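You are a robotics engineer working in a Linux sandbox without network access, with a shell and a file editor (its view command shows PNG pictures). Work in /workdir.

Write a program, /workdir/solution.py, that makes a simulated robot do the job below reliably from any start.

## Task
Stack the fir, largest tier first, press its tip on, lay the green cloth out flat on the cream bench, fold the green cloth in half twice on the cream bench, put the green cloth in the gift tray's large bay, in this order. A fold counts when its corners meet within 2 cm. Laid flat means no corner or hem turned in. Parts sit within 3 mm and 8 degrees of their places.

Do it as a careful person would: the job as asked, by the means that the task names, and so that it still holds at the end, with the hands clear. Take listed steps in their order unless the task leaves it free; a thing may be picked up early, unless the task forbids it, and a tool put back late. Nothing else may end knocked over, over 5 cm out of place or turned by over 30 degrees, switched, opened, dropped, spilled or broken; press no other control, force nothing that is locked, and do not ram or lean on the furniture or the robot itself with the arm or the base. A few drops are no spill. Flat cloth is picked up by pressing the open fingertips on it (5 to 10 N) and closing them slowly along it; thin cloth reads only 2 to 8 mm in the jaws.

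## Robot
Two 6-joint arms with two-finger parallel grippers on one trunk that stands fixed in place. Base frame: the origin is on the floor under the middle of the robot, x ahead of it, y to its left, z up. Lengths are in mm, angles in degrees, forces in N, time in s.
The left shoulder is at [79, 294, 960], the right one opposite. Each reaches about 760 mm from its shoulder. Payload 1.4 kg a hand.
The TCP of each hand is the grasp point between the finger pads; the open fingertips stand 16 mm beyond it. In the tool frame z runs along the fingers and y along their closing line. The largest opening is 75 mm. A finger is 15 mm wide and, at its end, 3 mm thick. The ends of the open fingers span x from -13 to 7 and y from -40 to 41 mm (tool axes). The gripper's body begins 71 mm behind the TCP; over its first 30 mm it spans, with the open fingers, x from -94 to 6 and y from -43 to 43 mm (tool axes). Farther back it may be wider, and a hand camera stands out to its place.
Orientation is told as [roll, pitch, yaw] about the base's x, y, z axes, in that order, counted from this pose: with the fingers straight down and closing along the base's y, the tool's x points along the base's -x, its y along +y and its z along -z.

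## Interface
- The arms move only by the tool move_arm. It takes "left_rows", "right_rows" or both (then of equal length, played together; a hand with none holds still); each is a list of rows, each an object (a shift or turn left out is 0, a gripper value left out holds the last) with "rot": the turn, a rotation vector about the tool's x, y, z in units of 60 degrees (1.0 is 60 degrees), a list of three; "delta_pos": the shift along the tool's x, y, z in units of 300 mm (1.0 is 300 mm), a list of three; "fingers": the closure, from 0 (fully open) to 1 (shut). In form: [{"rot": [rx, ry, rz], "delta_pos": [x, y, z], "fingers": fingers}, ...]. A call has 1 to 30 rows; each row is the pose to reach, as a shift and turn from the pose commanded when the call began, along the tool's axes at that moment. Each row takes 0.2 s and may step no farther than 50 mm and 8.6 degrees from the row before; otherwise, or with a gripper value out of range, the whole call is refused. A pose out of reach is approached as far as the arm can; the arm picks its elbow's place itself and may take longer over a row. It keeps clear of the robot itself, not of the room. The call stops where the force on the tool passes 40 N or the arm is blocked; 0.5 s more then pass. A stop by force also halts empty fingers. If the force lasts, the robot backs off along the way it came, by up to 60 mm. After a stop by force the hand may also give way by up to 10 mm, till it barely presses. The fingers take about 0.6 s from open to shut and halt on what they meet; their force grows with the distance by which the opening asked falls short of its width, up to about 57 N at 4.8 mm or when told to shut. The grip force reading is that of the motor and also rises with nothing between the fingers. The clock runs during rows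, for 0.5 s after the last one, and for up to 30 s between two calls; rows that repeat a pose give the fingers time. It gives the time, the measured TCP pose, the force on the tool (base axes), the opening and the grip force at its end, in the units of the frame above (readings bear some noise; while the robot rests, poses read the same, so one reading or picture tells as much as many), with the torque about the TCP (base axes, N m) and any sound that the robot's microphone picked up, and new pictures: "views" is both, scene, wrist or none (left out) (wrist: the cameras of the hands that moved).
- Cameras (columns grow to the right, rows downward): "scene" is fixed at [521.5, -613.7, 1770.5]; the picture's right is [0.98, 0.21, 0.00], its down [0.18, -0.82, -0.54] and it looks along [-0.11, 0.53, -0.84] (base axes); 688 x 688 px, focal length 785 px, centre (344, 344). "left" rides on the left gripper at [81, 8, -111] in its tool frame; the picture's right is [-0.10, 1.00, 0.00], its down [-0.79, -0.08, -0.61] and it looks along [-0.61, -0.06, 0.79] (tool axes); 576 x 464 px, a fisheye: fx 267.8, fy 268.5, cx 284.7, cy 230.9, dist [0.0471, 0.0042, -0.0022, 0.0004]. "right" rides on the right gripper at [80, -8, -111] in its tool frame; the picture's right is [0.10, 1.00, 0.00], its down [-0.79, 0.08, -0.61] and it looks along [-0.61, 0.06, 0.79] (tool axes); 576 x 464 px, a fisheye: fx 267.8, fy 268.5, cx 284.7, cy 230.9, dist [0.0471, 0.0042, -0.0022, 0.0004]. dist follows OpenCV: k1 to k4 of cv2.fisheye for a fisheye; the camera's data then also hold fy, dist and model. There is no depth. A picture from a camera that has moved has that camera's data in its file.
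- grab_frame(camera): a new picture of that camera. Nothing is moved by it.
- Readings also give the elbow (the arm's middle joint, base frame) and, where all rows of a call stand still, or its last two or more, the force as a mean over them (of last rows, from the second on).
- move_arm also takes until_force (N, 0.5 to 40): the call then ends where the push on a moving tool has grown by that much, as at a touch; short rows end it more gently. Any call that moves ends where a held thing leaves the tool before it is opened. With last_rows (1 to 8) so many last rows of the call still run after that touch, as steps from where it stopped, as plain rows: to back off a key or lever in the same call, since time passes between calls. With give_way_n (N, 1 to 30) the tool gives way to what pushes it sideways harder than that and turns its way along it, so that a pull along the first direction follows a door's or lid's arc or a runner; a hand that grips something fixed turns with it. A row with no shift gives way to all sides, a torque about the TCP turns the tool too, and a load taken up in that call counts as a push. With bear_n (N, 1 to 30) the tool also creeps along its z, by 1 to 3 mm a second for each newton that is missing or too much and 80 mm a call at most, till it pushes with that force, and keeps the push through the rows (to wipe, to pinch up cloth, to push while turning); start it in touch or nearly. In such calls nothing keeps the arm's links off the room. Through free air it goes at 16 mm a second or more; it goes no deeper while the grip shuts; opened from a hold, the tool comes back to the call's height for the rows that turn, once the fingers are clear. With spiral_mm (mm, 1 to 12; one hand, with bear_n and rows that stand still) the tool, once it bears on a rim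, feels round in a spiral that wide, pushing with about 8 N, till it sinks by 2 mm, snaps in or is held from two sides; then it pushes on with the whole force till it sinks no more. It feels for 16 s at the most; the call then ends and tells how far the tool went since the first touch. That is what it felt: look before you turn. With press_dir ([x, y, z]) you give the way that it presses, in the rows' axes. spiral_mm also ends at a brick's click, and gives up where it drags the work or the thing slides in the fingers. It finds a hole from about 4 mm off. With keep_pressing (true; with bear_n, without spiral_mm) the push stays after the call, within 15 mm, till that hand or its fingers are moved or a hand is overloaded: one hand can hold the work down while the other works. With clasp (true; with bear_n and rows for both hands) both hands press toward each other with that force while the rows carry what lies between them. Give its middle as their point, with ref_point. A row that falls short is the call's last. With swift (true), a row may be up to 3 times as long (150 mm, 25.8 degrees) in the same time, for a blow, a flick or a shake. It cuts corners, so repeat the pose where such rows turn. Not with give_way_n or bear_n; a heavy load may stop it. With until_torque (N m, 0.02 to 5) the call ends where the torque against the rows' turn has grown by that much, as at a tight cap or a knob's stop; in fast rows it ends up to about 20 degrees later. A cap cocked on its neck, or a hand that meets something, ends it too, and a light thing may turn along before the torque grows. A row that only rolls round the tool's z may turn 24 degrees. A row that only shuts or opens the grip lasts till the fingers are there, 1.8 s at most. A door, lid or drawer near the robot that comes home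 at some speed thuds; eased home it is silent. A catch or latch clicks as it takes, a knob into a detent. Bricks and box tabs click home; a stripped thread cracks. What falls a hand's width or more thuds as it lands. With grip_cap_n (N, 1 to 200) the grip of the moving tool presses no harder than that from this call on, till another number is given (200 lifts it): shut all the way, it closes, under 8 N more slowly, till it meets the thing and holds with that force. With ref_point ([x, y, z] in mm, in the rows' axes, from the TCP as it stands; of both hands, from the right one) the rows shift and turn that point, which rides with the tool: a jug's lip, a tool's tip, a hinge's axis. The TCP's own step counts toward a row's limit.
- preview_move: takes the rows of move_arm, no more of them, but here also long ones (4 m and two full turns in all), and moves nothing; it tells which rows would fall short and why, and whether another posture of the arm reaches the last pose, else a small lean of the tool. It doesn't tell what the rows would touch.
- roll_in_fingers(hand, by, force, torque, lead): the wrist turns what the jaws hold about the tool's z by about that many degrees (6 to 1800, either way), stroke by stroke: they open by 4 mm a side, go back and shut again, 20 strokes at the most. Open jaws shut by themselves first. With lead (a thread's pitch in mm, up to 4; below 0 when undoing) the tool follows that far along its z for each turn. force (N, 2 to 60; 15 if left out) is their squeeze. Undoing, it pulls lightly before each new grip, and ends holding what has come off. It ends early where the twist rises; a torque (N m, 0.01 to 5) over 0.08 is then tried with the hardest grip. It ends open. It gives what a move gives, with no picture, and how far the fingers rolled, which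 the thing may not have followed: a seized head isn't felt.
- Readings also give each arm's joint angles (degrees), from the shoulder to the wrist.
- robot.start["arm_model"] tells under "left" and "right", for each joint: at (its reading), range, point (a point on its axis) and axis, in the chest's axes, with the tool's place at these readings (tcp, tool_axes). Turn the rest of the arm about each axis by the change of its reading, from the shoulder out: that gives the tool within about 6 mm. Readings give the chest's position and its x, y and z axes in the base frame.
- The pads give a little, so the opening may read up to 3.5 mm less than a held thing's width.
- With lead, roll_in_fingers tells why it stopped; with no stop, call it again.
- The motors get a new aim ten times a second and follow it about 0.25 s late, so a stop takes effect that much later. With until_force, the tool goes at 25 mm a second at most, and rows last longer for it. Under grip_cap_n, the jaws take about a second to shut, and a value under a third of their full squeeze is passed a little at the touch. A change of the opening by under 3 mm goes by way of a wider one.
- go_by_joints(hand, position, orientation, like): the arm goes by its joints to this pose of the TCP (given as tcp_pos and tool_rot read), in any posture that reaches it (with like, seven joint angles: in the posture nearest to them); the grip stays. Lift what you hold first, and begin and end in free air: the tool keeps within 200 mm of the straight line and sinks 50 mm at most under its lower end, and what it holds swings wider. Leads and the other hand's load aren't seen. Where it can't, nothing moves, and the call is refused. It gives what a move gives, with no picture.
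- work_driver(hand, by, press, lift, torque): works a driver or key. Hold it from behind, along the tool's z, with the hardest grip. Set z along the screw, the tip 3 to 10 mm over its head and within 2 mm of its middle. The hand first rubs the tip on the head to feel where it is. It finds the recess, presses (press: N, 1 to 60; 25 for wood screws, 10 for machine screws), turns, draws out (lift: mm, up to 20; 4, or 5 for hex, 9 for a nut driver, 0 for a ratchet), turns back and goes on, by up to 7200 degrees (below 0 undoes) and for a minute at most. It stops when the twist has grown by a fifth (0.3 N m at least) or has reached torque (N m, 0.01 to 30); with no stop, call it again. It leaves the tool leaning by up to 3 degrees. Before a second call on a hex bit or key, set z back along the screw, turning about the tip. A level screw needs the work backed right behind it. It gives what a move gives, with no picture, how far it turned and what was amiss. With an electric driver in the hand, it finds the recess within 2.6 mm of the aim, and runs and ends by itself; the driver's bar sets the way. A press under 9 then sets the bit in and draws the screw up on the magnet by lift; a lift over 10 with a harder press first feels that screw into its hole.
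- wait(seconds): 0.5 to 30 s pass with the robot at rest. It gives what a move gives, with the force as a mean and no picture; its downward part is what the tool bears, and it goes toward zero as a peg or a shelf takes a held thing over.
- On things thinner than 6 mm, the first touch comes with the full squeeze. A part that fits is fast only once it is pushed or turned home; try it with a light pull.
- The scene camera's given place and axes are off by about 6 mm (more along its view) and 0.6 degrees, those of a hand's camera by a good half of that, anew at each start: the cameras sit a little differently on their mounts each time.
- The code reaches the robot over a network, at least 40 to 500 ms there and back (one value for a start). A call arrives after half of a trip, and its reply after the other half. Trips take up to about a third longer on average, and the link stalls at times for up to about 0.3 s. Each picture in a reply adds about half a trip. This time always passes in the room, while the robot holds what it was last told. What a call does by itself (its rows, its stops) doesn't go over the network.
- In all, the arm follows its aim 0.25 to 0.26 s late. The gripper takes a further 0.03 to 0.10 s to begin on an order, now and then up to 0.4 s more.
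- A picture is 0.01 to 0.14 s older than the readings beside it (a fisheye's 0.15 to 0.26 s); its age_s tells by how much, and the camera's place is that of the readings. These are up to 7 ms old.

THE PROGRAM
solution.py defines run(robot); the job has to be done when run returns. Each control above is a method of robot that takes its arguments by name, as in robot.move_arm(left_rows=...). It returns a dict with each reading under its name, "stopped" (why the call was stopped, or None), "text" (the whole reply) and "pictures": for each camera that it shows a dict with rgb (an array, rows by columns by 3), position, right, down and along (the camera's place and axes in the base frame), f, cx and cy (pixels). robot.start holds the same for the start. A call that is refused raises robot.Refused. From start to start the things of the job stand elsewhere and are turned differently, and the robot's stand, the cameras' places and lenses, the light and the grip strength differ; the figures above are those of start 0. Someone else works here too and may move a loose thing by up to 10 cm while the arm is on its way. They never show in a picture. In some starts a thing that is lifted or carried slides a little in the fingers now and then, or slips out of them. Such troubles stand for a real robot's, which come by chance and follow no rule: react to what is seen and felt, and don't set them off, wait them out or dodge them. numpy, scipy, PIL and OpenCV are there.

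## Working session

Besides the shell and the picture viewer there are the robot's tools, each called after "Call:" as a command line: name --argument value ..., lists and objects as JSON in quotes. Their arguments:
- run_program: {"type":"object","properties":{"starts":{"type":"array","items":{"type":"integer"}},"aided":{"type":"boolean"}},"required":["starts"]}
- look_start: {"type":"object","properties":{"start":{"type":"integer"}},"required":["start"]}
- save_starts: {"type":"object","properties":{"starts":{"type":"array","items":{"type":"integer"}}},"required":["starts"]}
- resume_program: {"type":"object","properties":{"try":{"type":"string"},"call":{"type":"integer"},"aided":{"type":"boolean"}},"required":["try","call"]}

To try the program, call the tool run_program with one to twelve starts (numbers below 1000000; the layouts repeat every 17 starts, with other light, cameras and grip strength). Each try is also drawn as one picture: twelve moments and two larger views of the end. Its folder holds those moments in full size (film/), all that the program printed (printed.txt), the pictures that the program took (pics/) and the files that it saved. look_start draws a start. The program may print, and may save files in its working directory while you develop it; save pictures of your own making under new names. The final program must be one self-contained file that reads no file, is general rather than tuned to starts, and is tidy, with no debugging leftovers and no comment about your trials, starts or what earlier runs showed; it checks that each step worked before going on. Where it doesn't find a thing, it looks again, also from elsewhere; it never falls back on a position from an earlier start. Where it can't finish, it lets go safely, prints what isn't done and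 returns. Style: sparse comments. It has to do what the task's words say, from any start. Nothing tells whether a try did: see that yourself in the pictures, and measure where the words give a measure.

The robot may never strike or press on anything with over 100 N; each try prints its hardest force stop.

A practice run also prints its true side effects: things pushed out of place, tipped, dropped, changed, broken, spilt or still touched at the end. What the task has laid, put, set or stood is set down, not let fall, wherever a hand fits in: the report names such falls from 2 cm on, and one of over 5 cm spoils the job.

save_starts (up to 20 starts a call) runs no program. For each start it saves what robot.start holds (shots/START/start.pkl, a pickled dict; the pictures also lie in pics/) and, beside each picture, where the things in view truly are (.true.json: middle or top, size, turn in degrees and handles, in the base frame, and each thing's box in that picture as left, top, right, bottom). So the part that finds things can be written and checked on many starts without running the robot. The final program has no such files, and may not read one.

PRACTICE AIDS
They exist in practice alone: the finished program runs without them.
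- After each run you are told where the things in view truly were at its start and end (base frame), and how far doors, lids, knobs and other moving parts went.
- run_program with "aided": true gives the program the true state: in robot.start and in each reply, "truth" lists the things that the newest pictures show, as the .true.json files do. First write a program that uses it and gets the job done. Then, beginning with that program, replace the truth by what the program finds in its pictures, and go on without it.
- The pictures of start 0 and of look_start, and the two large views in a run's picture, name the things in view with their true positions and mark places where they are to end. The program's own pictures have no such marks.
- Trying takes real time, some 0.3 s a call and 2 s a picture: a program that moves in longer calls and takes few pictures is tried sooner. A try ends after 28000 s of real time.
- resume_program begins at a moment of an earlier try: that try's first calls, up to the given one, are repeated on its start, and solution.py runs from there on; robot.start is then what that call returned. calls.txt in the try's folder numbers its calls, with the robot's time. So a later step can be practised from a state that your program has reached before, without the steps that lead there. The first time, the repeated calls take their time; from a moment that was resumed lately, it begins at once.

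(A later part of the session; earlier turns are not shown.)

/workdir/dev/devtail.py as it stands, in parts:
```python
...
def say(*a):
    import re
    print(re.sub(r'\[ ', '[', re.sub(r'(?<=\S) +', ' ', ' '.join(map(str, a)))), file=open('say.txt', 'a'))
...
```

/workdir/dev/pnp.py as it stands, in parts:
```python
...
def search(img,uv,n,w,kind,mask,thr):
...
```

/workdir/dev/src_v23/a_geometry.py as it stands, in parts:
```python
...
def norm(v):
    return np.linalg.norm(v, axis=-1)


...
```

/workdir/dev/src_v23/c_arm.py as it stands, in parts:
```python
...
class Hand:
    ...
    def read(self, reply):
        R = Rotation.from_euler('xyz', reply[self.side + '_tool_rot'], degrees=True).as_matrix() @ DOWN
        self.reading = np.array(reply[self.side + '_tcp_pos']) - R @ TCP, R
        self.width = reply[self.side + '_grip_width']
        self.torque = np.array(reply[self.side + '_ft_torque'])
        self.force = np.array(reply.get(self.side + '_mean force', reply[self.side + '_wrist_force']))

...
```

```bash
cd /workdir; python3 dev/rep.py 66 200; cat dev/room_base.txt dev/room_slab.txt; tail -32 runs/066_start205/say.txt | cut -c1-220
```

```text
205 |b [0.65] |d S [0.65] [0.95] |d S [0.87] [1.0 z4] |f w2.0/1.8 [0,3] chk-1+2,4 |g [1,4] [2,3] w2.1 <9> chk+5+4,10 |p <12> <13> w2.0 <11> chk-5-2,5
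210 |b [0.65] |d S [0.66] [0.95] |d S [0.93] [1.0 z14] |f w2.0/2.0 [2,4] chk-1+4,2 |g [3,4] [3,3] w2.0 <9> chk+0+2,6 |p <9> w2.2 <10> chk+1-2,5
211 |b [0.65] |d S [0.63] S [0.64] [0.95] |d S [0.87] [0.99 z14] |f w2.0/1.8 [1,3] chk-1+0,3 |g [1,4] [1,2] w2.4 <9> chk+3+3,8 |p <12> <13> <12> w2.7 <14> chk+1-4,10
212 |b [0.65] |d S [0.65] [0.95] |d S [0.91] [1.0 z6] |f w1.8/2.0 [2,3] chk-2+3,2 |g [3,3] [3,2] w2.0 <7> chk+2+0,5 |p <7> <8> w2.7 <8> chk+0+0,6
213 |b [0.65] |d S [0.66] [0.95] |d S [0.9] [1.0 z8] |f w2.0/1.8 [3,5] chk-2+2,2 |g [3,5] [4,4] w2.0 <8> chk+0+2,6 |p <9> w2.0 <13> chk+4-1,6
214 |b [0.65] |d S [0.65] [0.95] |d S [0.9] [1.0 z4] |f w1.9/1.8 [3,5] chk-1+4,4 |g [4,5] [3,3] w2.2 <7> chk+2+1,5 |p <8> w2.0 <9> chk+1-1,6
215 |b [0.65] |d S [0.66] [0.95] |d S [0.85] [1.0 z4] |f w2.0/2.0 [2,3] chk-2+3,3 |g [2,4] [2,2] w2.0 <8> chk+0+1,5 |p <9> <11> w4.0 <11> chk+1+0,5
216 |b [0.65] |d S [0.66] [0.95] |d S [0.9] [1.0 z8] |f w1.9/1.9 [3,3] chk-2+1,4 |g [3,1] w2.1 <7> chk+3+3,7 |p <9> <10> w2.3 <10> chk+0-1,7
217 |b [0.65] |d S [0.65] [0.95] |d S [0.87] [1.0 z4] |f w1.8/1.9 [2,5] chk-2+2,4 |g [3,5] [3,4] w1.9 <10> chk+2+1,5 |p <10> <8> w2.6 <8> chk+1+0,6
218 |b [0.65] |d S [0.66] [0.95] |d S [0.87] [1.0 z12] |f w1.9/1.9 [1,2] chk-2+3,3 |g [1,2] [1,3] w1.9 <5> chk+0+0,5 |p <7> w2.2 <6> chk+2+0,6
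219 |b [0.65] |d S [0.63] S [0.64] [0.94] |d S [0.9] [1.0 z10] |f w2.0/1.8 [2,5] chk-1+4,3 |g [2,5] w2.2 <9> chk+0+0,5 |p <10> <11> w2.9 <11> chk+2-1,6
220 |b SLIP [0.64] |d S [0.65] [0.96 z14] |d S [0.94] [1.0 z10] |f w1.9/2.0 [3,4] chk-2+1,4 |g [3,4] [4,4] w2.1 <14> chk+3+1,6 |p <12> <21> w1.7 <16> chk+1+0,7
none [(10, 'shot', None), (168, 'run', "KeyError('left_tool_rot')"), (2022, 'shot', None), (2029, 'shot', None), (2033, 'shot', None), (2044, 'shot', None), (2074, 'shot', None)] 7
mean [-0.4  0.1  0.  -2.5 -2.2  0.1 -1.4 -1.5  4.7] 
sd [0.9 1.4 0.  8.2 7.4 0.4 2.4 6.6 5.8] 947.1226303577423
205 run [  3.5 -21.8   0.4   2.4 -47.7   0.6  -4.  -14.8  31.7]
2056 shot [ -7.3   3.3   0.4 -15.5  -8.9   0.2   0.2  -1.6  -0.9]
TRUE [[339, 203, 741], [337, 203, 741], [333, 202, 744], [327, 197, 744]] 0.27 764.0
hidden 0
NOTE bay550
nose [405.8 9.3 84.6] 357.5959364926294 23.23489753892409
  . 248 l t 520.0 n 19 [254.1 390.2 984.3] e [-0.8 -0.7 -0.7] F [1.9 1.1 0.7] w 74.5 
  . 249 r t 524.1 n 17 [404.7 5.3 806.5] e [-0.8 -0.9 -0.7] F [0.1 -0. 0.8] w 54.7 
   glance right 28 / 28 twist [1.7 -6.7 -9.8 -2.8 1.3 0.1] x [2.1 -0.9 0.4 0. 0.3 -0.7] sd [4.7 3.2 4.9] [3.1 2.6 1.7]
   shows 32 1.0
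  . 250 r t 526.0 n 5 [404.6 6.1 773.9] e [-0.9 -0.1 -0.3] F [-0.6 -0.9 1.3] w 54.7 
  . 251 r t 527.6 n 5 [405.6 7.2 770.3] e [-0.1 2.3 7.4] F [-0.1 -2.8 5.1] w 54.6 
  . 252 r t 528.8 n 3 [405.5 7.3 770.8] e [-0.1 2.5 5.9] F [1.2 -0.8 1.5] w 54.6 
  . 253 r t 534.1 n 23 [409.2 35.3 786.3] e [0.9 0. 0. ] F [0.6 0.8 -0.5] w 54.7 
  . 254 r t 537.6 n 14 [407.8 28.4 761.6] e [0.3 1.1 1.6] F [-0.6 -0.2 2.6] w 2.0 
PINCH [2.0]
  . 256 r t 544.5 n 43 [453.8 -315.5 790.1] e [0.5 2.4 2.1] F [-1.7 1.1 -0.1] w 2.0 
  . 257 r t 547.8 n 43 [451.5 -411.1 772.9] e [-1.8 21.9 14.5] F [-1.1 4.3 8.7] w 2.2 
  . 258 r t 551.0 n 13 [430.3 -461.9 839. ] e [0.8 1.5 -0.9] F [2.8 -1.1 -1. ] w 23.5 
  . 259 r t 554.9 n 16 [431.4 -285.4 949.3] e [-0.6 1.9 -0.9] F [0.9 0.5 0.1] w 74.3 
   glance right 146 / 177 twist [-1.4 -6.2 5.5 -2.8 1.3 1. ] x [0.9 -0.4 -3.4 0.3 0.5 0.3] sd [3.2 2.8 2.8] [0.7 0.8 0.5]
SHEET [429.5 -328.9 88.1] [16] [184. 150. 187. 149.] area 0.881
TRUE [[363, -236, 759], [362, -237, 760], [361, -239, 759], [356, -244, 757]] 0.28 764.0
hidden 78
  . 260 r t 557.5 n 6 [417.5 -190.1 950.8] e [-0.7 0.9 0.5] F [0.9 0.7 0.1] w 74.3 
   glance right 145 / 167 twist [-0. -8.6 0.6 -2.8 1.3 1.2] x [0.4 -1. 1.2 0.1 -0.1 -0.1] sd [2.1 2. 1.8] [0.7 0.5 0.5]
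NOTE peer
SHEET [429.2 -330.1 88.2] [6] [184. 150. 182. 149.] area 0.941
TRUE [[363, -236, 759], [362, -237, 760], [361, -239, 759], [356, -244, 757]] 0.28 764.0
hidden 0
NOTE bay109
NOTE chk-5-2,5
  . 261 r t 562.6 n 18 [254.5 -391.2 984. ] e [-0.4 -0.2 -1.1] F [1.5 -0.6 0.3] w 74.3 
cpu 45.131226597
```

View /workdir/runs/066_start205/film.png

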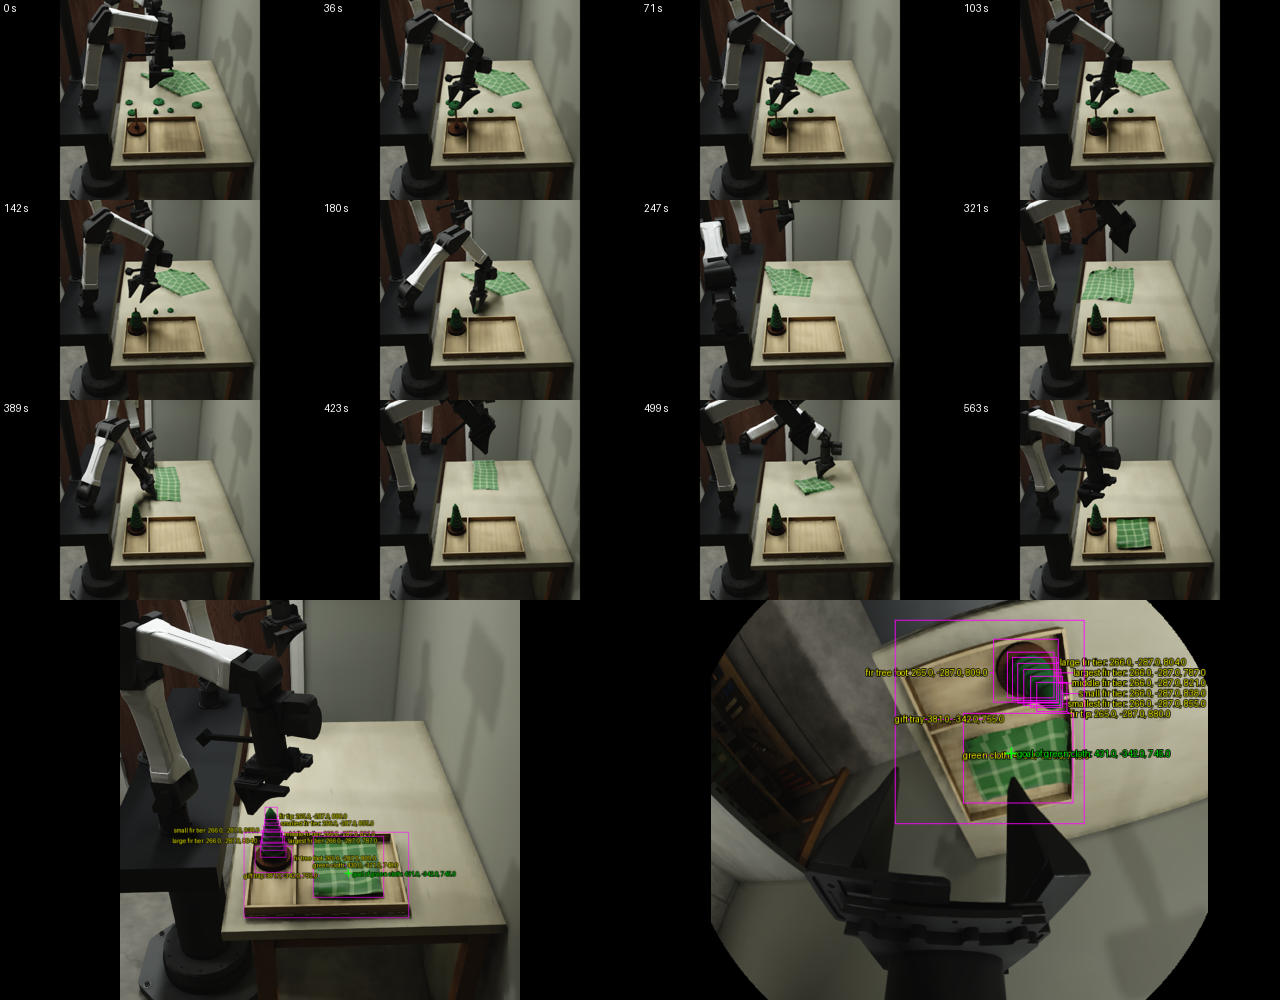

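```bash
cd /workdir; cat > dev/an34.py <<'EOF'
import glob,re,sys
for run in sys.argv[1:]:
  for d in sorted(glob.glob(f'runs/{int(run):03d}_start*')):
    L=open(d+'/say.txt').read().split('\n')
    i=max([k for k,l in enumerate(L) if l.startswith('PINCH')] or [0])
    e=[l for l in L[i:i+6] if re.search(r' n 4\d ',l)]
    t=[l for l in L[i:] if l.startswith('TRUE')]
    room=[l for l in L if l.startswith('room')][0]
    if e: print(d[5:],int(d.split('start')[1])%17,room.split('] [')[1],e[-1][20:].split(' ',3)[-1][:90], t[-1].split(']')[0][6:])
EOF
python3 dev/an34.py 64 65 66
```

```text
064_start173 3 485.6 -406.1 -0.3] 764.3] e [-0.2 4.7 5.4] F [-2.7 2.4 2.1] w 2.5  [472, -316, 746
064_start185 15 479.9 -247.8 -0.1] 761.1] e [-0.8 3.1 2. ] F [-3.3 1.3 1.7] w 3.6  [488, -143, 746
064_start187 0 436.9 -236.7 -0.6] 762.7] e [0.2 3.4 3.5] F [-2.9 1.4 1.8] w 2.7  [422, -143, 746
064_start188 1 385.4 -345. -0. ] 763.5] e [0.1 7.2 4.6] F [-1.1 2.1 3.5] w 1.8  [364, -251, 746
064_start189 2 486.8 -341.8 0.4] 761.4] e [0.2 7.6 2.4] F [0.1 1.1 2. ] w 1.2  [466, -236, 746
064_start190 3 473.8 -400.6 0.4] 763.9] e [1. 9.7 5.1] F [1.9 0.4 4. ] w 1.7  [455, -304, 746
064_start191 4 374.4 -353. 0.2] 766. ] e [-1.2 11.2 7.1] F [-1.6 3.1 4.5] w 2.0  [359, -254, 746
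064_start193 6 378.2 -395.9 -0. ] 765.1] e [-1.2 9. 6.1] F [-2.6 3.6 3.5] w 2.3  [372, -293, 746
064_start194 7 484.8 -242.2 0.1] 764.2] e [-0.4 10.9 5.2] F [-0.8 2. 4.6] w 2.8  [458, -138, 746
064_start195 8 388. -281. -0.2] 761.9] e [-0.6 4.7 3. ] F [-0.9 1.2 1.7] w 2.6  [386, -185, 746
064_start196 9 436.2 -295.8 -0.3] 761. ] e [0.3 2.9 2.1] F [-3.4 1.7 0.9] w 2.6  [432, -190, 746
064_start197 10 383.3 -268.4 -0.2] 763.8] e [-0.5 6.9 5. ] F [-2.2 2.4 3.3] w 1.9  [366, -171, 746
065_start198 11 431.7 -299.5 0. ] 761.9] e [0.9 1.9 3. ] F [-3.3 1.7 1.2] w 3.0  [415, -205, 746
065_start199 12 436.1 -292.4 -0.1] 762.7] e [0.7 9.1 3.6] F [-2.4 2.7 3.2] w 2.0  [425, -194, 746
065_start200 13 385.8 -289.8 0. ] 760.6] e [0.8 3.4 1.6] F [-1.5 1.6 1.6] w 3.3  [378, -188, 746
065_start201 14 436.8 -288.2 -0.6] 763.9] e [-0.2 6.5 4.8] F [-1.2 1.5 2.7] w 2.2  [416, -196, 746
065_start202 15 486.2 -233.8 0.1] 763.5] e [-0.2 3.9 4.3] F [1. 0.8 2. ] w 2.1  [479, -140, 746
065_start203 16 382.9 -351. 0.1] 765.8] e [-2.1 10.4 6.8] F [-2.8 3.6 4.2] w 2.3  [380, -246, 746
065_start204 0 427.1 -240.2 0.4] 766.4] e [0.1 13.2 7. ] F [-2.7 2.6 5. ] w 1.9  [412, -136, 746
065_start206 2 466.2 -336.6 -0.7] 764.9] e [-0.1 7.4 5.8] F [-3.7 3.3 2.4] w 2.4  [460, -234, 746
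065_start207 3 483.2 -393.3 -0.2] 765.8] e [-0.8 10.4 7. ] F [-3.1 4.2 4.2] w 1.9  [472, -296, 746
065_start208 4 377.8 -347.7 -0. ] 765.9] e [-2.6 9.2 7.1] F [-1.6 2.9 3.8] w 2.2  [360, -249, 746
065_start226 5 377.9 -395.7 0.3] 762.2] e [-0.7 6.5 3.1] F [1.3 0.2 2.8] w 1.8  [355, -305, 746
066_start205 1 379.3 -348.3 0.1] 772.9] e [-1.8 21.9 14.5] F [-1.1 4.3 8.7] w 2.2  [363, -236, 759
066_start210 6 389. -387.5 -0.3] 764.3] e [-0.6 8.7 5.4] F [-2.7 3.5 3.4] w 2.4  [388, -283, 746
066_start211 7 480.2 -243.5 -0.2] 760.2] e [0. 4.6 1.3] F [0.8 0.7 0.6] w 2.9  [470, -139, 746
066_start212 8 377.7 -291. 0. ] 763.2] e [0.2 7.6 4.2] F [0.3 1.4 2.8] w 3.1  [366, -192, 746
066_start213 9 423.2 -286.7 0.5] 765.5] e [-0.2 9.3 6.6] F [-1.2 2.4 4.4] w 2.2  [408, -187, 746
066_start214 10 396.3 -242.7 0.7] 764.3] e [-0.3 10.6 5.6] F [-1.1 2.5 4.7] w 2.2  [384, -139, 746
066_start215 11 438.3 -290.4 0. ] 760.5] e [0. 1.7 1.5] F [-2.3 1.4 1.1] w 4.0  [443, -192, 746
066_start216 12 429.1 -292.7 0.2] 764. ] e [-0.9 4.6 4.9] F [-1. 1.7 1.9] w 2.5  [413, -200, 746
066_start217 13 374.3 -288.6 -0.8] 763.3] e [-0.4 6.1 4.3] F [-1.9 2.6 2.8] w 2.7  [362, -188, 746
066_start218 14 441. -286.6 0.3] 764.8] e [-0.3 9.1 5.7] F [-2.9 2.5 3.9] w 2.2  [434, -186, 746
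066_start219 15 480.4 -244.6 0.1] 762.2] e [0.3 2.5 3. ] F [-1.7 0.7 1. ] w 3.1  [463, -148, 746
066_start220 16 386.4 -332.2 -0.1] 766. ] e [-0.5 8.3 7. ] F [0.1 2. 3.3] w 1.8  [364, -236, 746
```

```bash
cd /workdir; grep -v "^  \." runs/066_start220/say.txt | tail -62 | cut -c1-200 | grep -v "glance\|hidden\|shows"; cat dev/room_slab.txt; cat dev/stage.py | head -30
```

```text
SHEET [416.5 256. 177. ] [25] [148. 374. 143. 379.] area 0.93
TRUE [[487, 60, 741], [489, 63, 741], [492, 436, 724], [494, 433, 727]] 0.51 760.0
edge [442. 443.9] [416.5 256. -93. ] 378.77672594723293 -2 (array([440.8, 421.4, 741. ]), 20, 45)
PINCH [2.1]
grip 22.521261088707682 -50 [435.5 87.7 741. ]
SHEET [414.8 147.1 87. ] [6] [187. 150. 186. 145.] area 1.01
TRUE [[487, 60, 741], [489, 63, 741], [481, 52, 742], [488, 59, 743]] 0.26 766.0
NOTE chk+3+1,6
STEP p
NOTE bay573
nose [399.7 241.3 -93. ] 573.4905833280808 37.32501342938205
swing [414.8 147.1 -93. ] [486.9 72.7 -1.5] [65.1 -41.6] -3 ['left']
   lags [array([-6.6, 4. , -2.9])]
   lags [array([0.3, -1.2, -2.3])]
   lags [array([1.4, -1.9, -2.8])]
   lags [array([0.8, -2.4, -2.4])]
SHEET [482.3 79.8 173.2] [7] [181. 151. 186. 143.] area 0.962
TRUE [[578, 137, 741], [575, 139, 741], [585, 132, 742], [578, 140, 743]] 0.27 766.0
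NOTE bay495
nose [388.8 70.8 -6.8] 402.99534889036596 48.10568277346745
swing [482.3 79.8 -6.8] [406.9 132.8 89.9] [57.6 37.7] 5 ['left']
   lags [array([4.2, -2.4, -2.6])]
   lags [array([0.3, 1.8, -1.4])]
   lags [array([-1. , 1.7, -1.5])]
   lags [array([1.5, 0.1, -1.9])]
SHEET [413.5 130.1 78.4] [11] [181. 155. 190. 150.] area 0.998
TRUE [[371, 230, 741], [369, 226, 741], [376, 235, 743], [357, 226, 742]] 0.28 766.0
NOTE peer
SHEET [413.6 131. 78.4] [10] [186. 154. 189. 150.] area 1.003
TRUE [[371, 230, 741], [369, 226, 741], [376, 235, 743], [357, 226, 742]] 0.28 766.0
NOTE bay566
nose [414.3 35.2 78.4] 367.4701670544385 22.491921849835833
PINCH [1.7]
SHEET [439.3 -324.5 93.7] [14] [181. 151. 189. 146.] area 0.943
TRUE [[364, -236, 746], [363, -239, 746], [366, -234, 748], [356, -247, 748]] 0.27 766.0
NOTE peer
SHEET [439.2 -322.8 93.7] [8] [187. 152. 190. 146.] area 0.991
TRUE [[364, -236, 746], [363, -239, 746], [366, -234, 748], [356, -247, 748]] 0.27 766.0
NOTE bay109
NOTE chk+1+0,7
cpu 48.086985204
# stage.py RUN SIZE COLS STEP [starts]: the look that ended a step (d flat, f fold1, g fold2, p packed)
from lib import *
run,W,cols,steps=int(sys.argv[1]),int(sys.argv[2]),int(sys.argv[3]),sys.argv[4]
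starts=sys.argv[5:] or sorted((d.split('start')[1] for d in glob.glob(f'/workdir/runs/{run:03d}_*')),key=lambda s:int(s.split('_')[0]))
ims=[]
for s in starts:
    n=f'{run}:{s}'; log=loadlog(n); S=loadstash(n)
    for stp in steps:
        L=[st for st in S if st['step']==stp and st['tag']==('look' if stp in 'df' else 'close')]
        if not L: ims.append(np.zeros((W,W,3),np.uint8)); continue
        st=L[-1]; v=stview(log,st); c=st['centre']; h=st['half']-45
        P=at(grid(c-h,c+h,2*h/W)[:W,:W],742.+5*(stp=='p'))[::-1,::-1]
        im=np.stack([v.sample(v.rgb[...,j],P) for j in (2,1,0)],-1); im=np.uint8(np.clip(im*130/np.median(im[W//3:-W//3,W//3:-W//3,1]),0,255)).copy()
        px=lambda q: np.int32(W-1-(np.asarray(q)[...,:2]-c+h)[...,::-1]*W/2/h)
        for nm,q in zip('ABCD',st.get('corners',[])): cv2.circle(im,tuple(px(q)),2,(0,0,255),-1); cv2.putText(im,nm,tuple(px(q)+3),0,.4,(0,0,255),1)
        cv2.putText(im,f"{s} {stp}",(3,12),0,.4,(255,0,0),1); ims.append(im)
sheet(ims,cols)
```

```bash
cd /workdir; grep -v "^  \." runs/066_start220/say.txt | sed -n '/STEP g/,/STEP p/p' | cut -c1-200; grep -n "^  \." runs/066_start220/say.txt | sed -n '/ 25[0-9] \| 26[0-6] /p' | cut -c1-140; cd dev; python3 stage.py 66 330 4 dfgp 220 211; cat an32.py | head -40
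```

```text
STEP g
edge [443.4 307. ] [416.6 120.6 -93.9] 376.0865473894124 135 (array([451.2, 421.1, 741. ]), 20, 45)
push [425.8 257.3 -93.9] [425.8 349.6 -93.9] True
   glance left 41 / 42 twist [3.4 8.2 -0.1 -1.2 -2.9 -0.7] x [0.7 -0.2 -0.4 0.1 -0.2 0.1] sd [3.8 3. 2.7] [2.4 1.7 1.7]
   shows 64 1.0
   lags [array([-4.3, -4.1, -1.4])]
   lags [array([0.5, -0.3, -0.9])]
SHEET [416. 180.6 -3.6] [4] [143. 379. 148. 378.] area 0.992
TRUE [[488, -16, 741], [489, -13, 741], [490, 367, 741], [492, 363, 741]] 0.52 760.0
hidden 0
edge [440.3 368.6] [416. 180.6 -93.6] 378.77672594723293 74 (array([443.6, 421.2, 741. ]), 20, 45)
push [424.7 318.7 -93.6] [424.7 393.5 -93.6] True
   glance left 39 / 40 twist [3.6 9.8 -0.6 -0.7 -3.2 -0.6] x [0.2 -1.3 0.2 -0. 0. -0. ] sd [3. 2.3 2. ] [2.5 1.2 1.9]
   shows 64 1.0
   lags [array([-4.9, -4.2, -1.1])]
SHEET [416.4 244. 175.7] [16] [149. 377. 143. 378.] area 0.962
TRUE [[487, 47, 741], [488, 51, 741], [492, 430, 737], [494, 426, 738]] 0.51 760.0
hidden 0
edge [442.7 432.2] [416.4 244. -94.3] 378.77672594723293 10 (array([441.9, 421.4, 741. ]), 20, 45)
push [426.7 382.1 -94.3] [426.7 393.2 -94.3] True
   glance left 24 / 28 twist [3.2 10.3 -0.6 -0.2 -3.2 -0.6] x [0.9 0.7 -0. 0. -0.2 -0. ] sd [3.3 2.1 2.5] [2.8 0.9 2.2]
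   shows 47 1.0
   lags [array([-2.6, -3.8, -2.1])]
SHEET [416.4 244. 175.8] [16] [149. 377. 143. 378.] area 0.962
TRUE [[487, 47, 741], [488, 51, 741], [492, 430, 737], [494, 426, 738]] 0.51 760.0
hidden 0
edge [442.7 432.1] [416.4 244. -94.2] 378.77672594723293 10 (array([441.9, 421.4, 741. ]), 20, 45)
push [426.7 382. -94.2] [426.7 393.2 -94.2] True
   glance left 25 / 28 twist [4. 10.9 -0.6 -0.2 -3.4 -0.6] x [0.1 0.1 -0. 0. -0. -0. ] sd [2.9 1.2 2.2] [2.7 0.8 2.2]
   shows 47 1.0
   lags [array([-3.9, -5.2, -1.5])]
SHEET [416.4 243.8 176.9] [13] [149. 374. 143. 380.] area 0.962
TRUE [[487, 47, 741], [488, 51, 741], [492, 430, 737], [494, 426, 738]] 0.51 760.0
hidden 0
edge [442.6 431.4] [416.4 243.8 -93.1] 378.77672594723293 11 (array([442.1, 421.4, 741. ]), 20, 45)
push [424. 382. -93.1] [424. 393.9 -93.1] True
   glance left 25 / 28 twist [3.9 10.9 -0.9 -0.2 -3.4 -0.6] x [0.3 0.3 -0.1 0. -0.1 -0. ] sd [2.8 1.1 2.1] [2.7 0.7 2.1]
   shows 50 1.0
   lags [array([-2.8, -2.5, -0.8])]
SHEET [416.5 256. 177. ] [25] [148. 374. 143. 379.] area 0.93
TRUE [[487, 60, 741], [489, 63, 741], [492, 436, 724], [494, 433, 727]] 0.51 760.0
hidden 0
edge [442. 443.9] [416.5 256. -93. ] 378.77672594723293 -2 (array([440.8, 421.4, 741. ]), 20, 45)
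   glance left 46 / 53 twist [-6. 14.8 1.4 2.6 -3.4 0.3] x [-0.5 1.2 -0. 0.3 0. 0.1] sd [4.2 4.8 5.2] [3.6 1.8 2.2]
   shows 24 0.88
PINCH [2.1]
grip 22.521261088707682 -50 [435.5 87.7 741. ]
   glance left 52 / 53 twist [1.6 8.8 0.8 -0.7 -3.4 -0.5] x [-0.5 0.4 2.1 0.2 -0.1 0.2] sd [3.8 2.9 2.9] [1.6 1.6 0.9]
SHEET [414.8 147.1 87. ] [6] [187. 150. 186. 145.] area 1.01
TRUE [[487, 60, 741], [489, 63, 741], [481, 52, 742], [488, 59, 743]] 0.26 766.0
hidden 6
NOTE chk+3+1,6
STEP p
484:  . 250 l t 463.8 n 3 [427.4 381.9 741.3] e [1.1 -0.8 5. ] F [1.4 0.1 1.9] w 0.0 
485:  . 251 l t 465.2 n 4 [426.8 396.4 741.8] e [0.1 -3.8 5.5] F [-1.6 -0.8 0.7] w 0.0 
487:  . 252 l t 466.6 n 4 [428.8 394.9 792.5] e [2. -1.5 2.4] F [-0.7 0.3 -0.5] w 0.0 
488:  . 253 l t 468.8 n 8 [257.7 389.4 987.9] e [2.8 -1.4 2.8] F [0.8 1.7 0.4] w 0.0 
493:  . 255 l t 472.4 n 13 [409. 439.2 813. ] e [1. -2.7 3.5] F [-0.6 -2. 0.5] w 60.0 
496:  . 256 l t 475.3 n 11 [438.4 409.8 740.8] e [-0.2 -3.3 4.5] F [1.1 0.2 -2.5] w 60.0 
497:  . 257 l t 477.7 n 9 [442.9 409.2 773.1] e [2.1 -1.9 2.7] F [0.5 0.6 -0.9] w 60.0 
498:  . 259 l t 481.4 n 15 [442.6 418.8 747. ] e [1.8 -2.4 3.7] F [-0.2 -0.4 1.2] w 2.1 
501:  . 261 l t 488.1 n 46 [438. 176.8 850.8] e [0.6 -2.1 3.7] F [-0.7 0.5 -0.4] w 2.1 
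502:  . 262 l t 491.9 n 46 [438.1 84.9 758.1] e [2.5 -2.8 3. ] F [0.1 0.5 0.6] w 2.1 
503:  . 264 l t 495.0 n 12 [435.2 35.7 827.7] e [0.5 -2. 2.8] F [-0.2 -1.1 -1.1] w 16.1 
504:  . 265 l t 499.6 n 20 [381.3 235.2 950.2] e [0.7 -2. 0.6] F [1.2 0.5 0. ] w 75.0 
514:  . 266 l t 504.3 n 17 [371.4 82.3 784.9] e [1.5 -2.1 3.9] F [-2. 1.1 0.3] w 0.0 
import re,sys; sys.path.insert(0,'dev')
from lib import *
num=lambda s:[float(x) for x in re.findall(r'-?\d+\.?\d*',s)]
X=[];Y=[];N=[]
for run in sys.argv[1:]:
  for d in sorted(glob.glob(f'/workdir/runs/{int(run):03d}_*')):
    try: T=open(d+'/say.txt').read()
    except: continue
    if 'STEP p' not in T or 'STEP g' not in T: continue
    g=T.split('STEP g')[1].split('STEP p')[0]; a,b=g.rsplit('\ngrip',1)
    t0=np.array(num(re.findall('TRUE (.*)',a)[-1])[:12]).reshape(4,3); t1=np.array(num(re.findall('TRUE (.*)',b)[-1])[:12]).reshape(4,3)
    o=np.argsort(t0[:,1]); lo,hi=o[:2],o[2:]
    e=num(re.findall('\nedge (.*)',a)[-1]); yaw=e[4]; p=np.array(e[7:9]); q=np.array(num(b.split('\n')[0])[2:4]); inward=num(b.split('\n')[0])[0]
    tyaw=bearing(t0[lo].mean(0)[:2]-t0[hi].mean(0)[:2]); F=np.array([*t0[lo].mean(0)[:2],tyaw])
    lp,lq=local(F,p),local(F,q)
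    res=local(F,t1[hi].mean(0))-local(F,t1[lo].mean(0))
    X.append([yaw-tyaw,tyaw+90,lp[0]+353,lp[1]+50,lq[0]+21,lq[1]+52,e[10]-20,e[11]-45]); Y.append(res); N.append(d[-12:])
X=np.array(X);Y=np.array(Y)
print(len(X),'mean',X.mean(0),'sd',X.std(0)); print(Y.mean(0),Y.std(0))
A=np.column_stack([X[:,:7],np.ones(len(X))]); k=norm(Y)<16; c=np.linalg.lstsq(A[k],Y[k],rcond=None)[0]; print(np.round(c.T,2).tolist()); print(Y[k].std(0),(Y-A@c)[k].std(0))
for n,x,y in zip(N,X,Y):
    if norm(y)>8.5: print(n,x,y)
for s in (0,6): m=X[:,6]==s; print(s,m.sum(),X[m].mean(0),'Y',Y[m].mean(0),np.median(Y[m],0),Y[m].std(0))
print('sd sum',(X[:,2]+X[:,4]).std(),(X[:,5]-X[:,3]).std())
L=np.array([int(n.split('start')[1])%17 for n in N])
for l in range(17): print(l,Y[L==l].round().astype(int).tolist(),(X[L==l,2]+X[L==l,4]+11).round().astype(int).tolist())
```

View /workdir/dev/a.jpg

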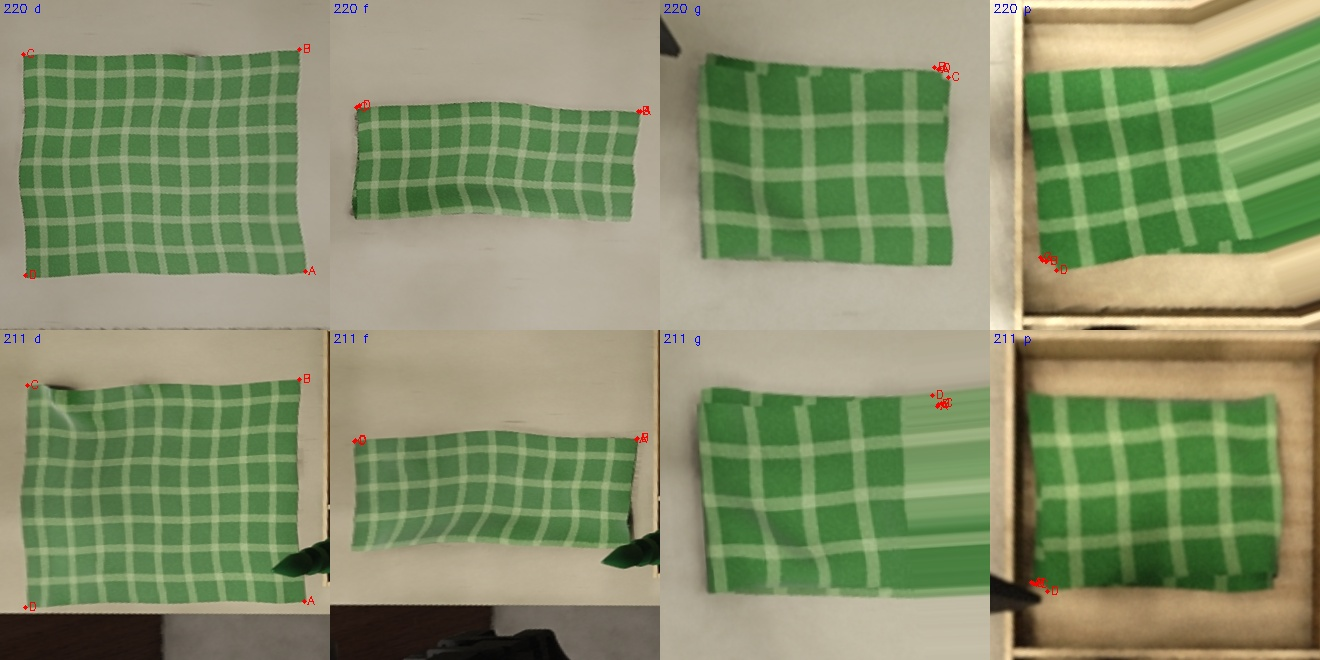

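```bash
cd /workdir; sed -n '/STEP g/,$p' runs/066_start220/say.txt | grep "^  \.\|^push\|^swing" | cut -c1-120 | awk '/^push|^swing/ || /7[3-5][0-9]\.[0-9 ]*\] e/' | head -60
```

```text
push [425.8 257.3 -93.9] [425.8 349.6 -93.9] True
  . 217 l t 410.6 n 5 [426.8 255.9 753.5] e [1. -1.4 5.5] F [-0.9 -0.2 0.8] w 0.0 
  . 218 l t 412.0 n 4 [427.3 256.5 743.4] e [0.1 -1.6 5.1] F [0.2 -0.2 0.4] w 0.0 
  . 219 l t 414.1 n 8 [430.2 330.7 742.4] e [2.8 -2. 3.9] F [-1.9 -0.2 0.7] w 0.0 
  . 220 l t 415.5 n 4 [425.3 350. 741.9] e [0.1 -3.7 4.7] F [0.9 -1. 2.1] w 0.0 
push [424.7 318.7 -93.6] [424.7 393.5 -93.6] True
  . 225 l t 424.1 n 5 [425.1 315.8 752.7] e [0.4 -2.8 4.7] F [-1.2 -0.4 0.9] w 0.0 
  . 226 l t 425.4 n 4 [427.5 318.6 742.4] e [1. -1.6 4. ] F [-1.6 -0.3 0.6] w 0.0 
  . 227 l t 426.6 n 3 [427.4 318.6 741.7] e [0.9 -1.6 4.5] F [0.1 -0.1 2.1] w 0.0 
  . 228 l t 429.1 n 9 [429.6 397.7 742.1] e [2.7 -2.9 4.8] F [-2.2 -0.7 0.6] w 0.0 
push [426.7 382.1 -94.3] [426.7 393.2 -94.3] True
  . 233 l t 437.6 n 5 [427.7 379.4 753.2] e [1. -2.6 5.2] F [0.2 0.2 0.9] w 0.0 
  . 234 l t 439.0 n 4 [429.1 381. 743.8] e [0.9 -2.4 5.5] F [-0.1 -0. 0.6] w 0.0 
  . 235 l t 440.4 n 4 [429.3 397.1 743.1] e [0.7 -3. 4.8] F [-2.4 -0.9 0.4] w 0.0 
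push [426.7 382. -94.2] [426.7 393.2 -94.2] True
  . 240 l t 448.9 n 5 [428.4 379.6 752.8] e [1.7 -2.4 4.8] F [-1.7 -0.3 0.6] w 0.0 
  . 241 l t 450.3 n 4 [429.4 381.6 743. ] e [1.7 -1.6 4.7] F [-0.7 -0.1 0.9] w 0.0 
  . 242 l t 451.7 n 4 [430.5 398.5 742.5] e [2.4 -1.6 4. ] F [-2.1 -0.6 1. ] w 0.0 
push [424. 382. -93.1] [424. 393.9 -93.1] True
  . 247 l t 460.1 n 5 [423.6 380.3 753.1] e [-0.4 -1.6 5.1] F [-0.7 0.1 0.8] w 0.0 
  . 248 l t 461.5 n 4 [426.8 381.2 742.8] e [0.5 -1.5 4.6] F [-1.6 -0.5 0.6] w 0.0 
  . 249 l t 462.6 n 3 [427.5 381.9 741.5] e [1.2 -0.8 4.3] F [-1.6 -0.2 0.9] w 0.0 
  . 250 l t 463.8 n 3 [427.4 381.9 741.3] e [1.1 -0.8 5. ] F [1.4 0.1 1.9] w 0.0 
  . 251 l t 465.2 n 4 [426.8 396.4 741.8] e [0.1 -3.8 5.5] F [-1.6 -0.8 0.7] w 0.0 
  . 256 l t 475.3 n 11 [438.4 409.8 740.8] e [-0.2 -3.3 4.5] F [1.1 0.2 -2.5] w 60.0 
  . 259 l t 481.4 n 15 [442.6 418.8 747. ] e [1.8 -2.4 3.7] F [-0.2 -0.4 1.2] w 2.1 
  . 262 l t 491.9 n 46 [438.1 84.9 758.1] e [2.5 -2.8 3. ] F [0.1 0.5 0.6] w 2.1 
swing [414.8 147.1 -93. ] [486.9 72.7 -1.5] [65.1 -41.6] -3 ['left']
  . 267 l t 506.1 n 5 [372.2 82.5 753.3] e [2.3 -1.9 5.3] F [-1.4 0.9 0.8] w 0.0 
  . 268 l t 507.5 n 4 [372.5 81.7 743. ] e [2.3 -2.7 4.8] F [-0.2 -0.2 1.6] w 0.0 
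  . 269 l t 509.6 n 8 [417.6 33.1 743.9] e [0.5 -0.7 6.9] F [-2.8 1.9 1.9] w 0.0 
  . 270 l t 511.8 n 8 [472.3 16.9 743.8] e [-2.2 -3. 6.2] F [-2.4 0.7 3.4] w 0.0 
  . 271 l t 514.0 n 8 [532.4 25.5 744.6] e [0.7 -5.9 6.8] F [0.7 -0.9 2. ] w 0.0 
  . 272 l t 515.4 n 4 [550. 31.8 743.4] e [1.4 -5.8 7.5] F [0.4 -0.8 3.7] w 0.0 
swing [482.3 79.8 -6.8] [406.9 132.8 89.9] [57.6 37.7] 5 ['left']
  . 276 l t 528.3 n 5 [550.9 114.8 755. ] e [3.1 -2.3 6.2] F [-0.7 -0. 0.9] w 0.0 
  . 277 l t 529.9 n 5 [543.7 115.3 742.6] e [2.6 -1.9 5.8] F [2.7 -1.7 3. ] w 0.0 
  . 278 l t 532.2 n 8 [510.2 163.4 743.6] e [3.6 -2.3 5.9] F [-2.2 0.9 1.1] w 0.0 
  . 279 l t 534.4 n 8 [465.1 191.5 742.4] e [6.3 -2.6 4.8] F [3.3 -1.3 2.4] w 0.0 
  . 280 l t 536.5 n 8 [408.2 198.8 742.5] e [6.4 -1.7 4.3] F [3.2 -0.8 4.1] w 0.0 
  . 281 l t 538.3 n 6 [367.8 190.3 742.9] e [3.2 0.1 4.1] F [2.5 -0.3 1.6] w 0.0 
```

```bash
cd /workdir; sed -n 1,200p dev/xlib.py | head -90; cat dev/x18.py; cat dev/build.sh
```

```text
CAMS = {0: [521.5, -613.7, 1770.5], 1: [372.6, -1211.0, 1659.7], 2: [624.9, -1571.3, 1806.6], 3: [464.9, -1012.9, 1949.3], 4: [541.3, 654.4, 1662.6], 5: [495.0, 741.3, 1519.6], 6: [213.9, -777.4, 1666.1], 7: [552.3, 870.9, 1549.3], 8: [58.1, 837.9, 1484.3], 9: [291.2, -887.2, 1470.5], 10: [572.0, 682.7, 1718.8], 11: [458.2, -754.1, 1652.9], 12: [675.0, 655.3, 1686.7], 13: [506.8, 692.4, 1680.7], 14: [335.0, -895.3, 1414.1], 15: [661.9, -830.5, 1424.7], 16: [613.0, 672.9, 1626.8], 22: [85.1, -712.2, 1690.9], 39: [486.9, -1230.2, 1707.0], 56: [-91.2, -1307.6, 2136.5], 73: [-97.4, -837.8, 1449.9], 90: [569.4, -1301.0, 1577.3], 107: [-257.2, -1306.9, 2057.9], 124: [-84.1, -1197.5, 1610.6], 141: [-38.8, -874.2, 1444.6], 158: [-80.6, -831.1, 1473.8], 175: [273.8, -999.3, 1409.9], 192: [446.2, -939.5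, 1515.1]}
def start_no(robot):
    return min(CAMS, key=lambda s: norm(np.array(CAMS[s]) - robot.start['pictures']['scene']['position']))
def setup(robot, hands=('left', 'right')):
    cell = Cell(robot); cell.learn_room()
    g = robot.truth['gift tray']; tg = np.array([*g['centre'][:2], 0]); cell.W = lambda p: place(cell.tray, local(tg, p))
    cell.post = cell.W(np.array(tg[:2]) + [-115, 50])
    for h in hands: cell.warm_up(getattr(cell, h))
    return cell
def look(cell, tag, aside=True):
    if aside: view = cell.overlook(cell.bench_points())
    else:
        cell.reply = {'pictures': {}}; view = View(cell.picture('scene')).posed(cell.camera.t, cell.camera.R)
    t = cell.robot.truth['green cloth']; P = cell.W(t['own_corners'])
    say('LOOK', tag, np.round(at(P, np.array(t['own_corners'])[:, 2])).astype(int).tolist(), t['lies_open'], t['top_z']); stash(cell, tag, view, corners=P)
    return P
def on_cloth(xy, z, R):
    return at(xy, z + 1) - lowest_corner(R) * [0.6 * (abs(R[2, 0]) > 0.05)] * [1, 1, 0] - lowest_corner(R) * UP, R
def jaws(cell, hand, stations, prefer=0):
    best = -1e9, None
    for flip in (90, -90):
        for lean in range(-25, 41, 5):
            poses = [on_cloth(xy, z, attitude(b + flip, lean)) for xy, z, b in stations]
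            spare = min(slack(hand.side, *hand.as_read(*pose)) for pose in poses)
            room = min(cell.clearance(hand, *pose, 75, alone=True) for pose in poses)
            merit = 0.4 * min(spare, 12) + 5 * min(spare, 0) + min(room, 15) - 0.15 * abs(lean - prefer)
            if merit > best[0]: best = merit, [R for _, R in poses], flip, lean, spare, room
    say('jaws', hand.side, best[2:])
    return best[1]
def hover(cell, hand, xy, R, gap=75):
    cell.travel(hand, *on_cloth(xy, BENCH_Z + 55, R), gap, views='wrist')
    stash(cell, 'hover', cell.glance(hand))
def pinch(cell, spots, gap, force, rows=6, shift=None):
    cell.follow({h: [(*on_cloth(xy, BENCH_Z + 35, R), gap)] for h, (xy, R) in spots.items()})
    aims = cell.press({h: on_cloth(xy, BENCH_Z, R) for h, (xy, R) in spots.items()}, force)
    cell.follow({h: [(*h.pushing(p + (0 if shift is None else t * at(shift[h], 0.)), R, force), gap * (1 - t)) for t in np.linspace(0, 1, rows + 1)[1:]] for h, (p, R) in aims.items()}, rest=1)
    say('PINCH', [h.width for h in spots])
def wrist(cell, hand, tag):
    view = hand.eye(cell.picture(hand.side)); view.hand = hand.pose; stash(cell, tag, view)
VAR = dict(y0=20, drapes=4, turn=20, most=95, gap=50, taut=0, reach=50, arc=0.42, over=29, less=6, mid=90, open=16,
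           land=[(-25, 75, 130), (8, 45, 140), (0, 14, 145)], draw=[(0, 4), (20, 6), (42, 10), (50, 70)],
           corner=45, depth=42, lean=-8, side=0, end=0)
def snap(C, tag):
    cell = C.cell; cell.reply = {'pictures': {}}; view = View(cell.picture('scene')).posed(cell.camera.t, cell.camera.R)
    t = cell.robot.truth.get('green cloth'); say('SNAP', tag, t and np.int32(t['own_corners']).tolist())
    stash(cell, tag, view, raw=np.mean([h.pose[0] for h in cell.hands if h.gap < 1] or [cell.right.pose[0]], 0), half=max(C.size) * .5 + 90)
def seen(cloth, view, tag='look'):
    cell = cloth.cell; t = cell.robot.truth.get('green cloth'); S = cloth.sheet; kw = {}
    say('SHEET', S.frame, [round(S.flap()[0])], np.round(norm(S.corners - np.roll(S.corners, -1, 0))), 'area', round(area(S.outline) / np.prod(S.size), 3))
    if t and 'gift tray' in cell.robot.truth:
        tg = np.array([*cell.robot.truth['gift tray']['centre'][:2], 0]); T = np.array(t['own_corners']); kw['corners'] = P = place(cell.tray, local(tg, T))
        say('TRUE', np.round(at(P, T[:, 2])).astype(int).tolist(), t['lies_open'], t['top_z'])
    if view.lens is not None: tag = 'close'
    stash(cell, tag, view, centre=S.frame[:2], polys=[S.corners], half=max(S.size) * 0.5 + 80, **kw)
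def peek(cloth, hand, tag):
    if VAR.get('peek'): wrist(cloth.cell, hand, tag)
def variant(C, name, *values):
    import zlib
    v = values[zlib.crc32((name + str(np.round(C.cell.robot.start['pictures']['scene']['position']))).encode()) // 7 % len(values)]
    say('NOTE', f'{name[:3]}={v}'); return v
def true_part(cell, part):
    t = cell.robot.truth.get('fir tip' if part is TIP else part.name.replace(' tier', ' fir tier'))
    if not t: return None
    tg = np.array([*cell.robot.truth['gift tray']['centre'][:2], 0])
    return at(place(cell.tray, local(tg, t['centre'])), t['centre'][2]), t['tilt']
_carry = Cloth.carry
def carry(self, up, down, away):
    wrist(self.cell, self.cell.left, 'shut')
    return _carry(self, up, down, away)
Cloth.carry = carry
#!/bin/bash
cd /workdir
if [ "$1" = final ]; then cat src/[a-z]_*.py | grep -v '#dev$' > solution.py
else cat src/[a-z]_*.py "$@" dev/devtail.py > solution.py; fi
python3 -m py_compile solution.py && wc -l solution.py; date
```

```bash
cd /workdir; cat > dev/an35.py <<'EOF'
import glob,re,sys,numpy as np
np.set_printoptions(precision=1,suppress=True,linewidth=200)
num=lambda s:[float(x) for x in re.findall(r'-?\d+\.?\d*',s)]
rows=[]
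for run in sys.argv[1:]:
  for d in sorted(glob.glob(f'runs/{int(run):03d}_start*')):
    L=open(d+'/say.txt').read().split('\n')
    for i,l in enumerate(L):
      if l.startswith('swing'):
        t0=np.array(num([x for x in L[:i] if x.startswith('TRUE')][-1])[:12]).reshape(4,3)
        j=next(k for k in range(i,len(L)) if L[k].startswith('TRUE'))
        t1=np.array(num(L[j])[:12]).reshape(4,3)
        T=np.array([num(x[3:])[:13] for x in L[i:j] if x.startswith('  .')])
        T=T[T[:,5]<765]
        if len(T)<4: continue
        v=num(l); dyaw=v[5]-v[2]
        got=num(L[j-1])[2]; miss=((got-v[5]+45)%90-45)*np.sign(dyaw)
        c,s=np.cos(np.radians(dyaw+miss*np.sign(dyaw))),np.sin(np.radians(dyaw+miss*np.sign(dyaw)))
        a=(t0-t0[0])[:,:2]@np.array([[c,s],[-s,c]]); b=(t1-t1[0])[:,:2]
        shear=np.linalg.norm(a-b,axis=1).max()
        rows.append((d[5:],T[0,8],T[-4:,11].mean(),T[-4:,8].mean()-T[0,8],miss,shear))
A=np.array([r[1:] for r in rows]); print(len(A),'sag F defl miss shear',A.mean(0),A.std(0)); print(np.round(np.corrcoef(A.T),2).tolist())
for r in sorted(rows,key=lambda r:-r[5])[:14]: print(r[0],np.array(r[1:]))
for lo,hi in ((0,3),(3,4),(4,5),(5,6),(6,8),(8,30)):
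    m=(A[:,1]>=lo)&(A[:,1]<hi); print(lo,hi,m.sum(),A[m].mean(0))
EOF
python3 dev/an35.py 58 59 60 63 64 65 66; cat dev/room_slab.txt
```

```text
169 sag F defl miss shear [ 1.1  5.6  3.1 -5.2  1.8] [1.  1.1 1.6 5.3 1.4]
[[1.0, -0.26, -0.48, -0.05, 0.25], [-0.26, 1.0, 0.05, -0.03, -0.32], [-0.48, 0.05, 1.0, -0.26, -0.02], [-0.05, -0.03, -0.26, 1.0, -0.0], [0.25, -0.32, -0.02, -0.0, 1.0]]
066_start220 [  6.2   2.3  -1.4 -11.5  11.8]
059_start96 [ 1.6  4.5  2.2 -2.8  9.6]
064_start195 [ 1.1  5.1  3.3 -5.9  7.2]
063_start171 [-0.5  6.3  6.   1.   5.3]
058_start96 [ 0.8  4.5  2.5 -5.9  5.1]
063_start181 [ 0.7  4.2  2.8 -2.6  5. ]
058_start130 [ 0.7  2.8  2.1 -5.1  3.9]
058_start81 [  0.3   6.1   4.4 -14.3   3.7]
064_start187 [ 2.2  4.9  1.6 -2.9  3.6]
065_start204 [ 1.   5.8  5.1 -0.4  3.6]
060_start153 [ 0.3  4.6  3.6 -3.6  3.4]
066_start211 [ 0.   5.8  5.  -3.7  3.3]
058_start130 [ 2.6  4.5 -0.5 -4.   3.2]
065_start207 [ 1.1  5.6  6.3 -8.8  3.2]
0 3 3 [ 4.1  2.6  0.8 -7.3  6. ]
3 4 4 [ 1.5  3.8  2.2 -2.1  1.4]
4 5 46 [ 1.1  4.6  3.1 -4.1  2. ]
5 6 70 [ 1.   5.5  3.5 -5.9  1.7]
6 8 41 [ 1.   6.7  2.9 -5.5  1.6]
8 30 5 [ 1.   8.7  2.7 -4.6  1.4]
```

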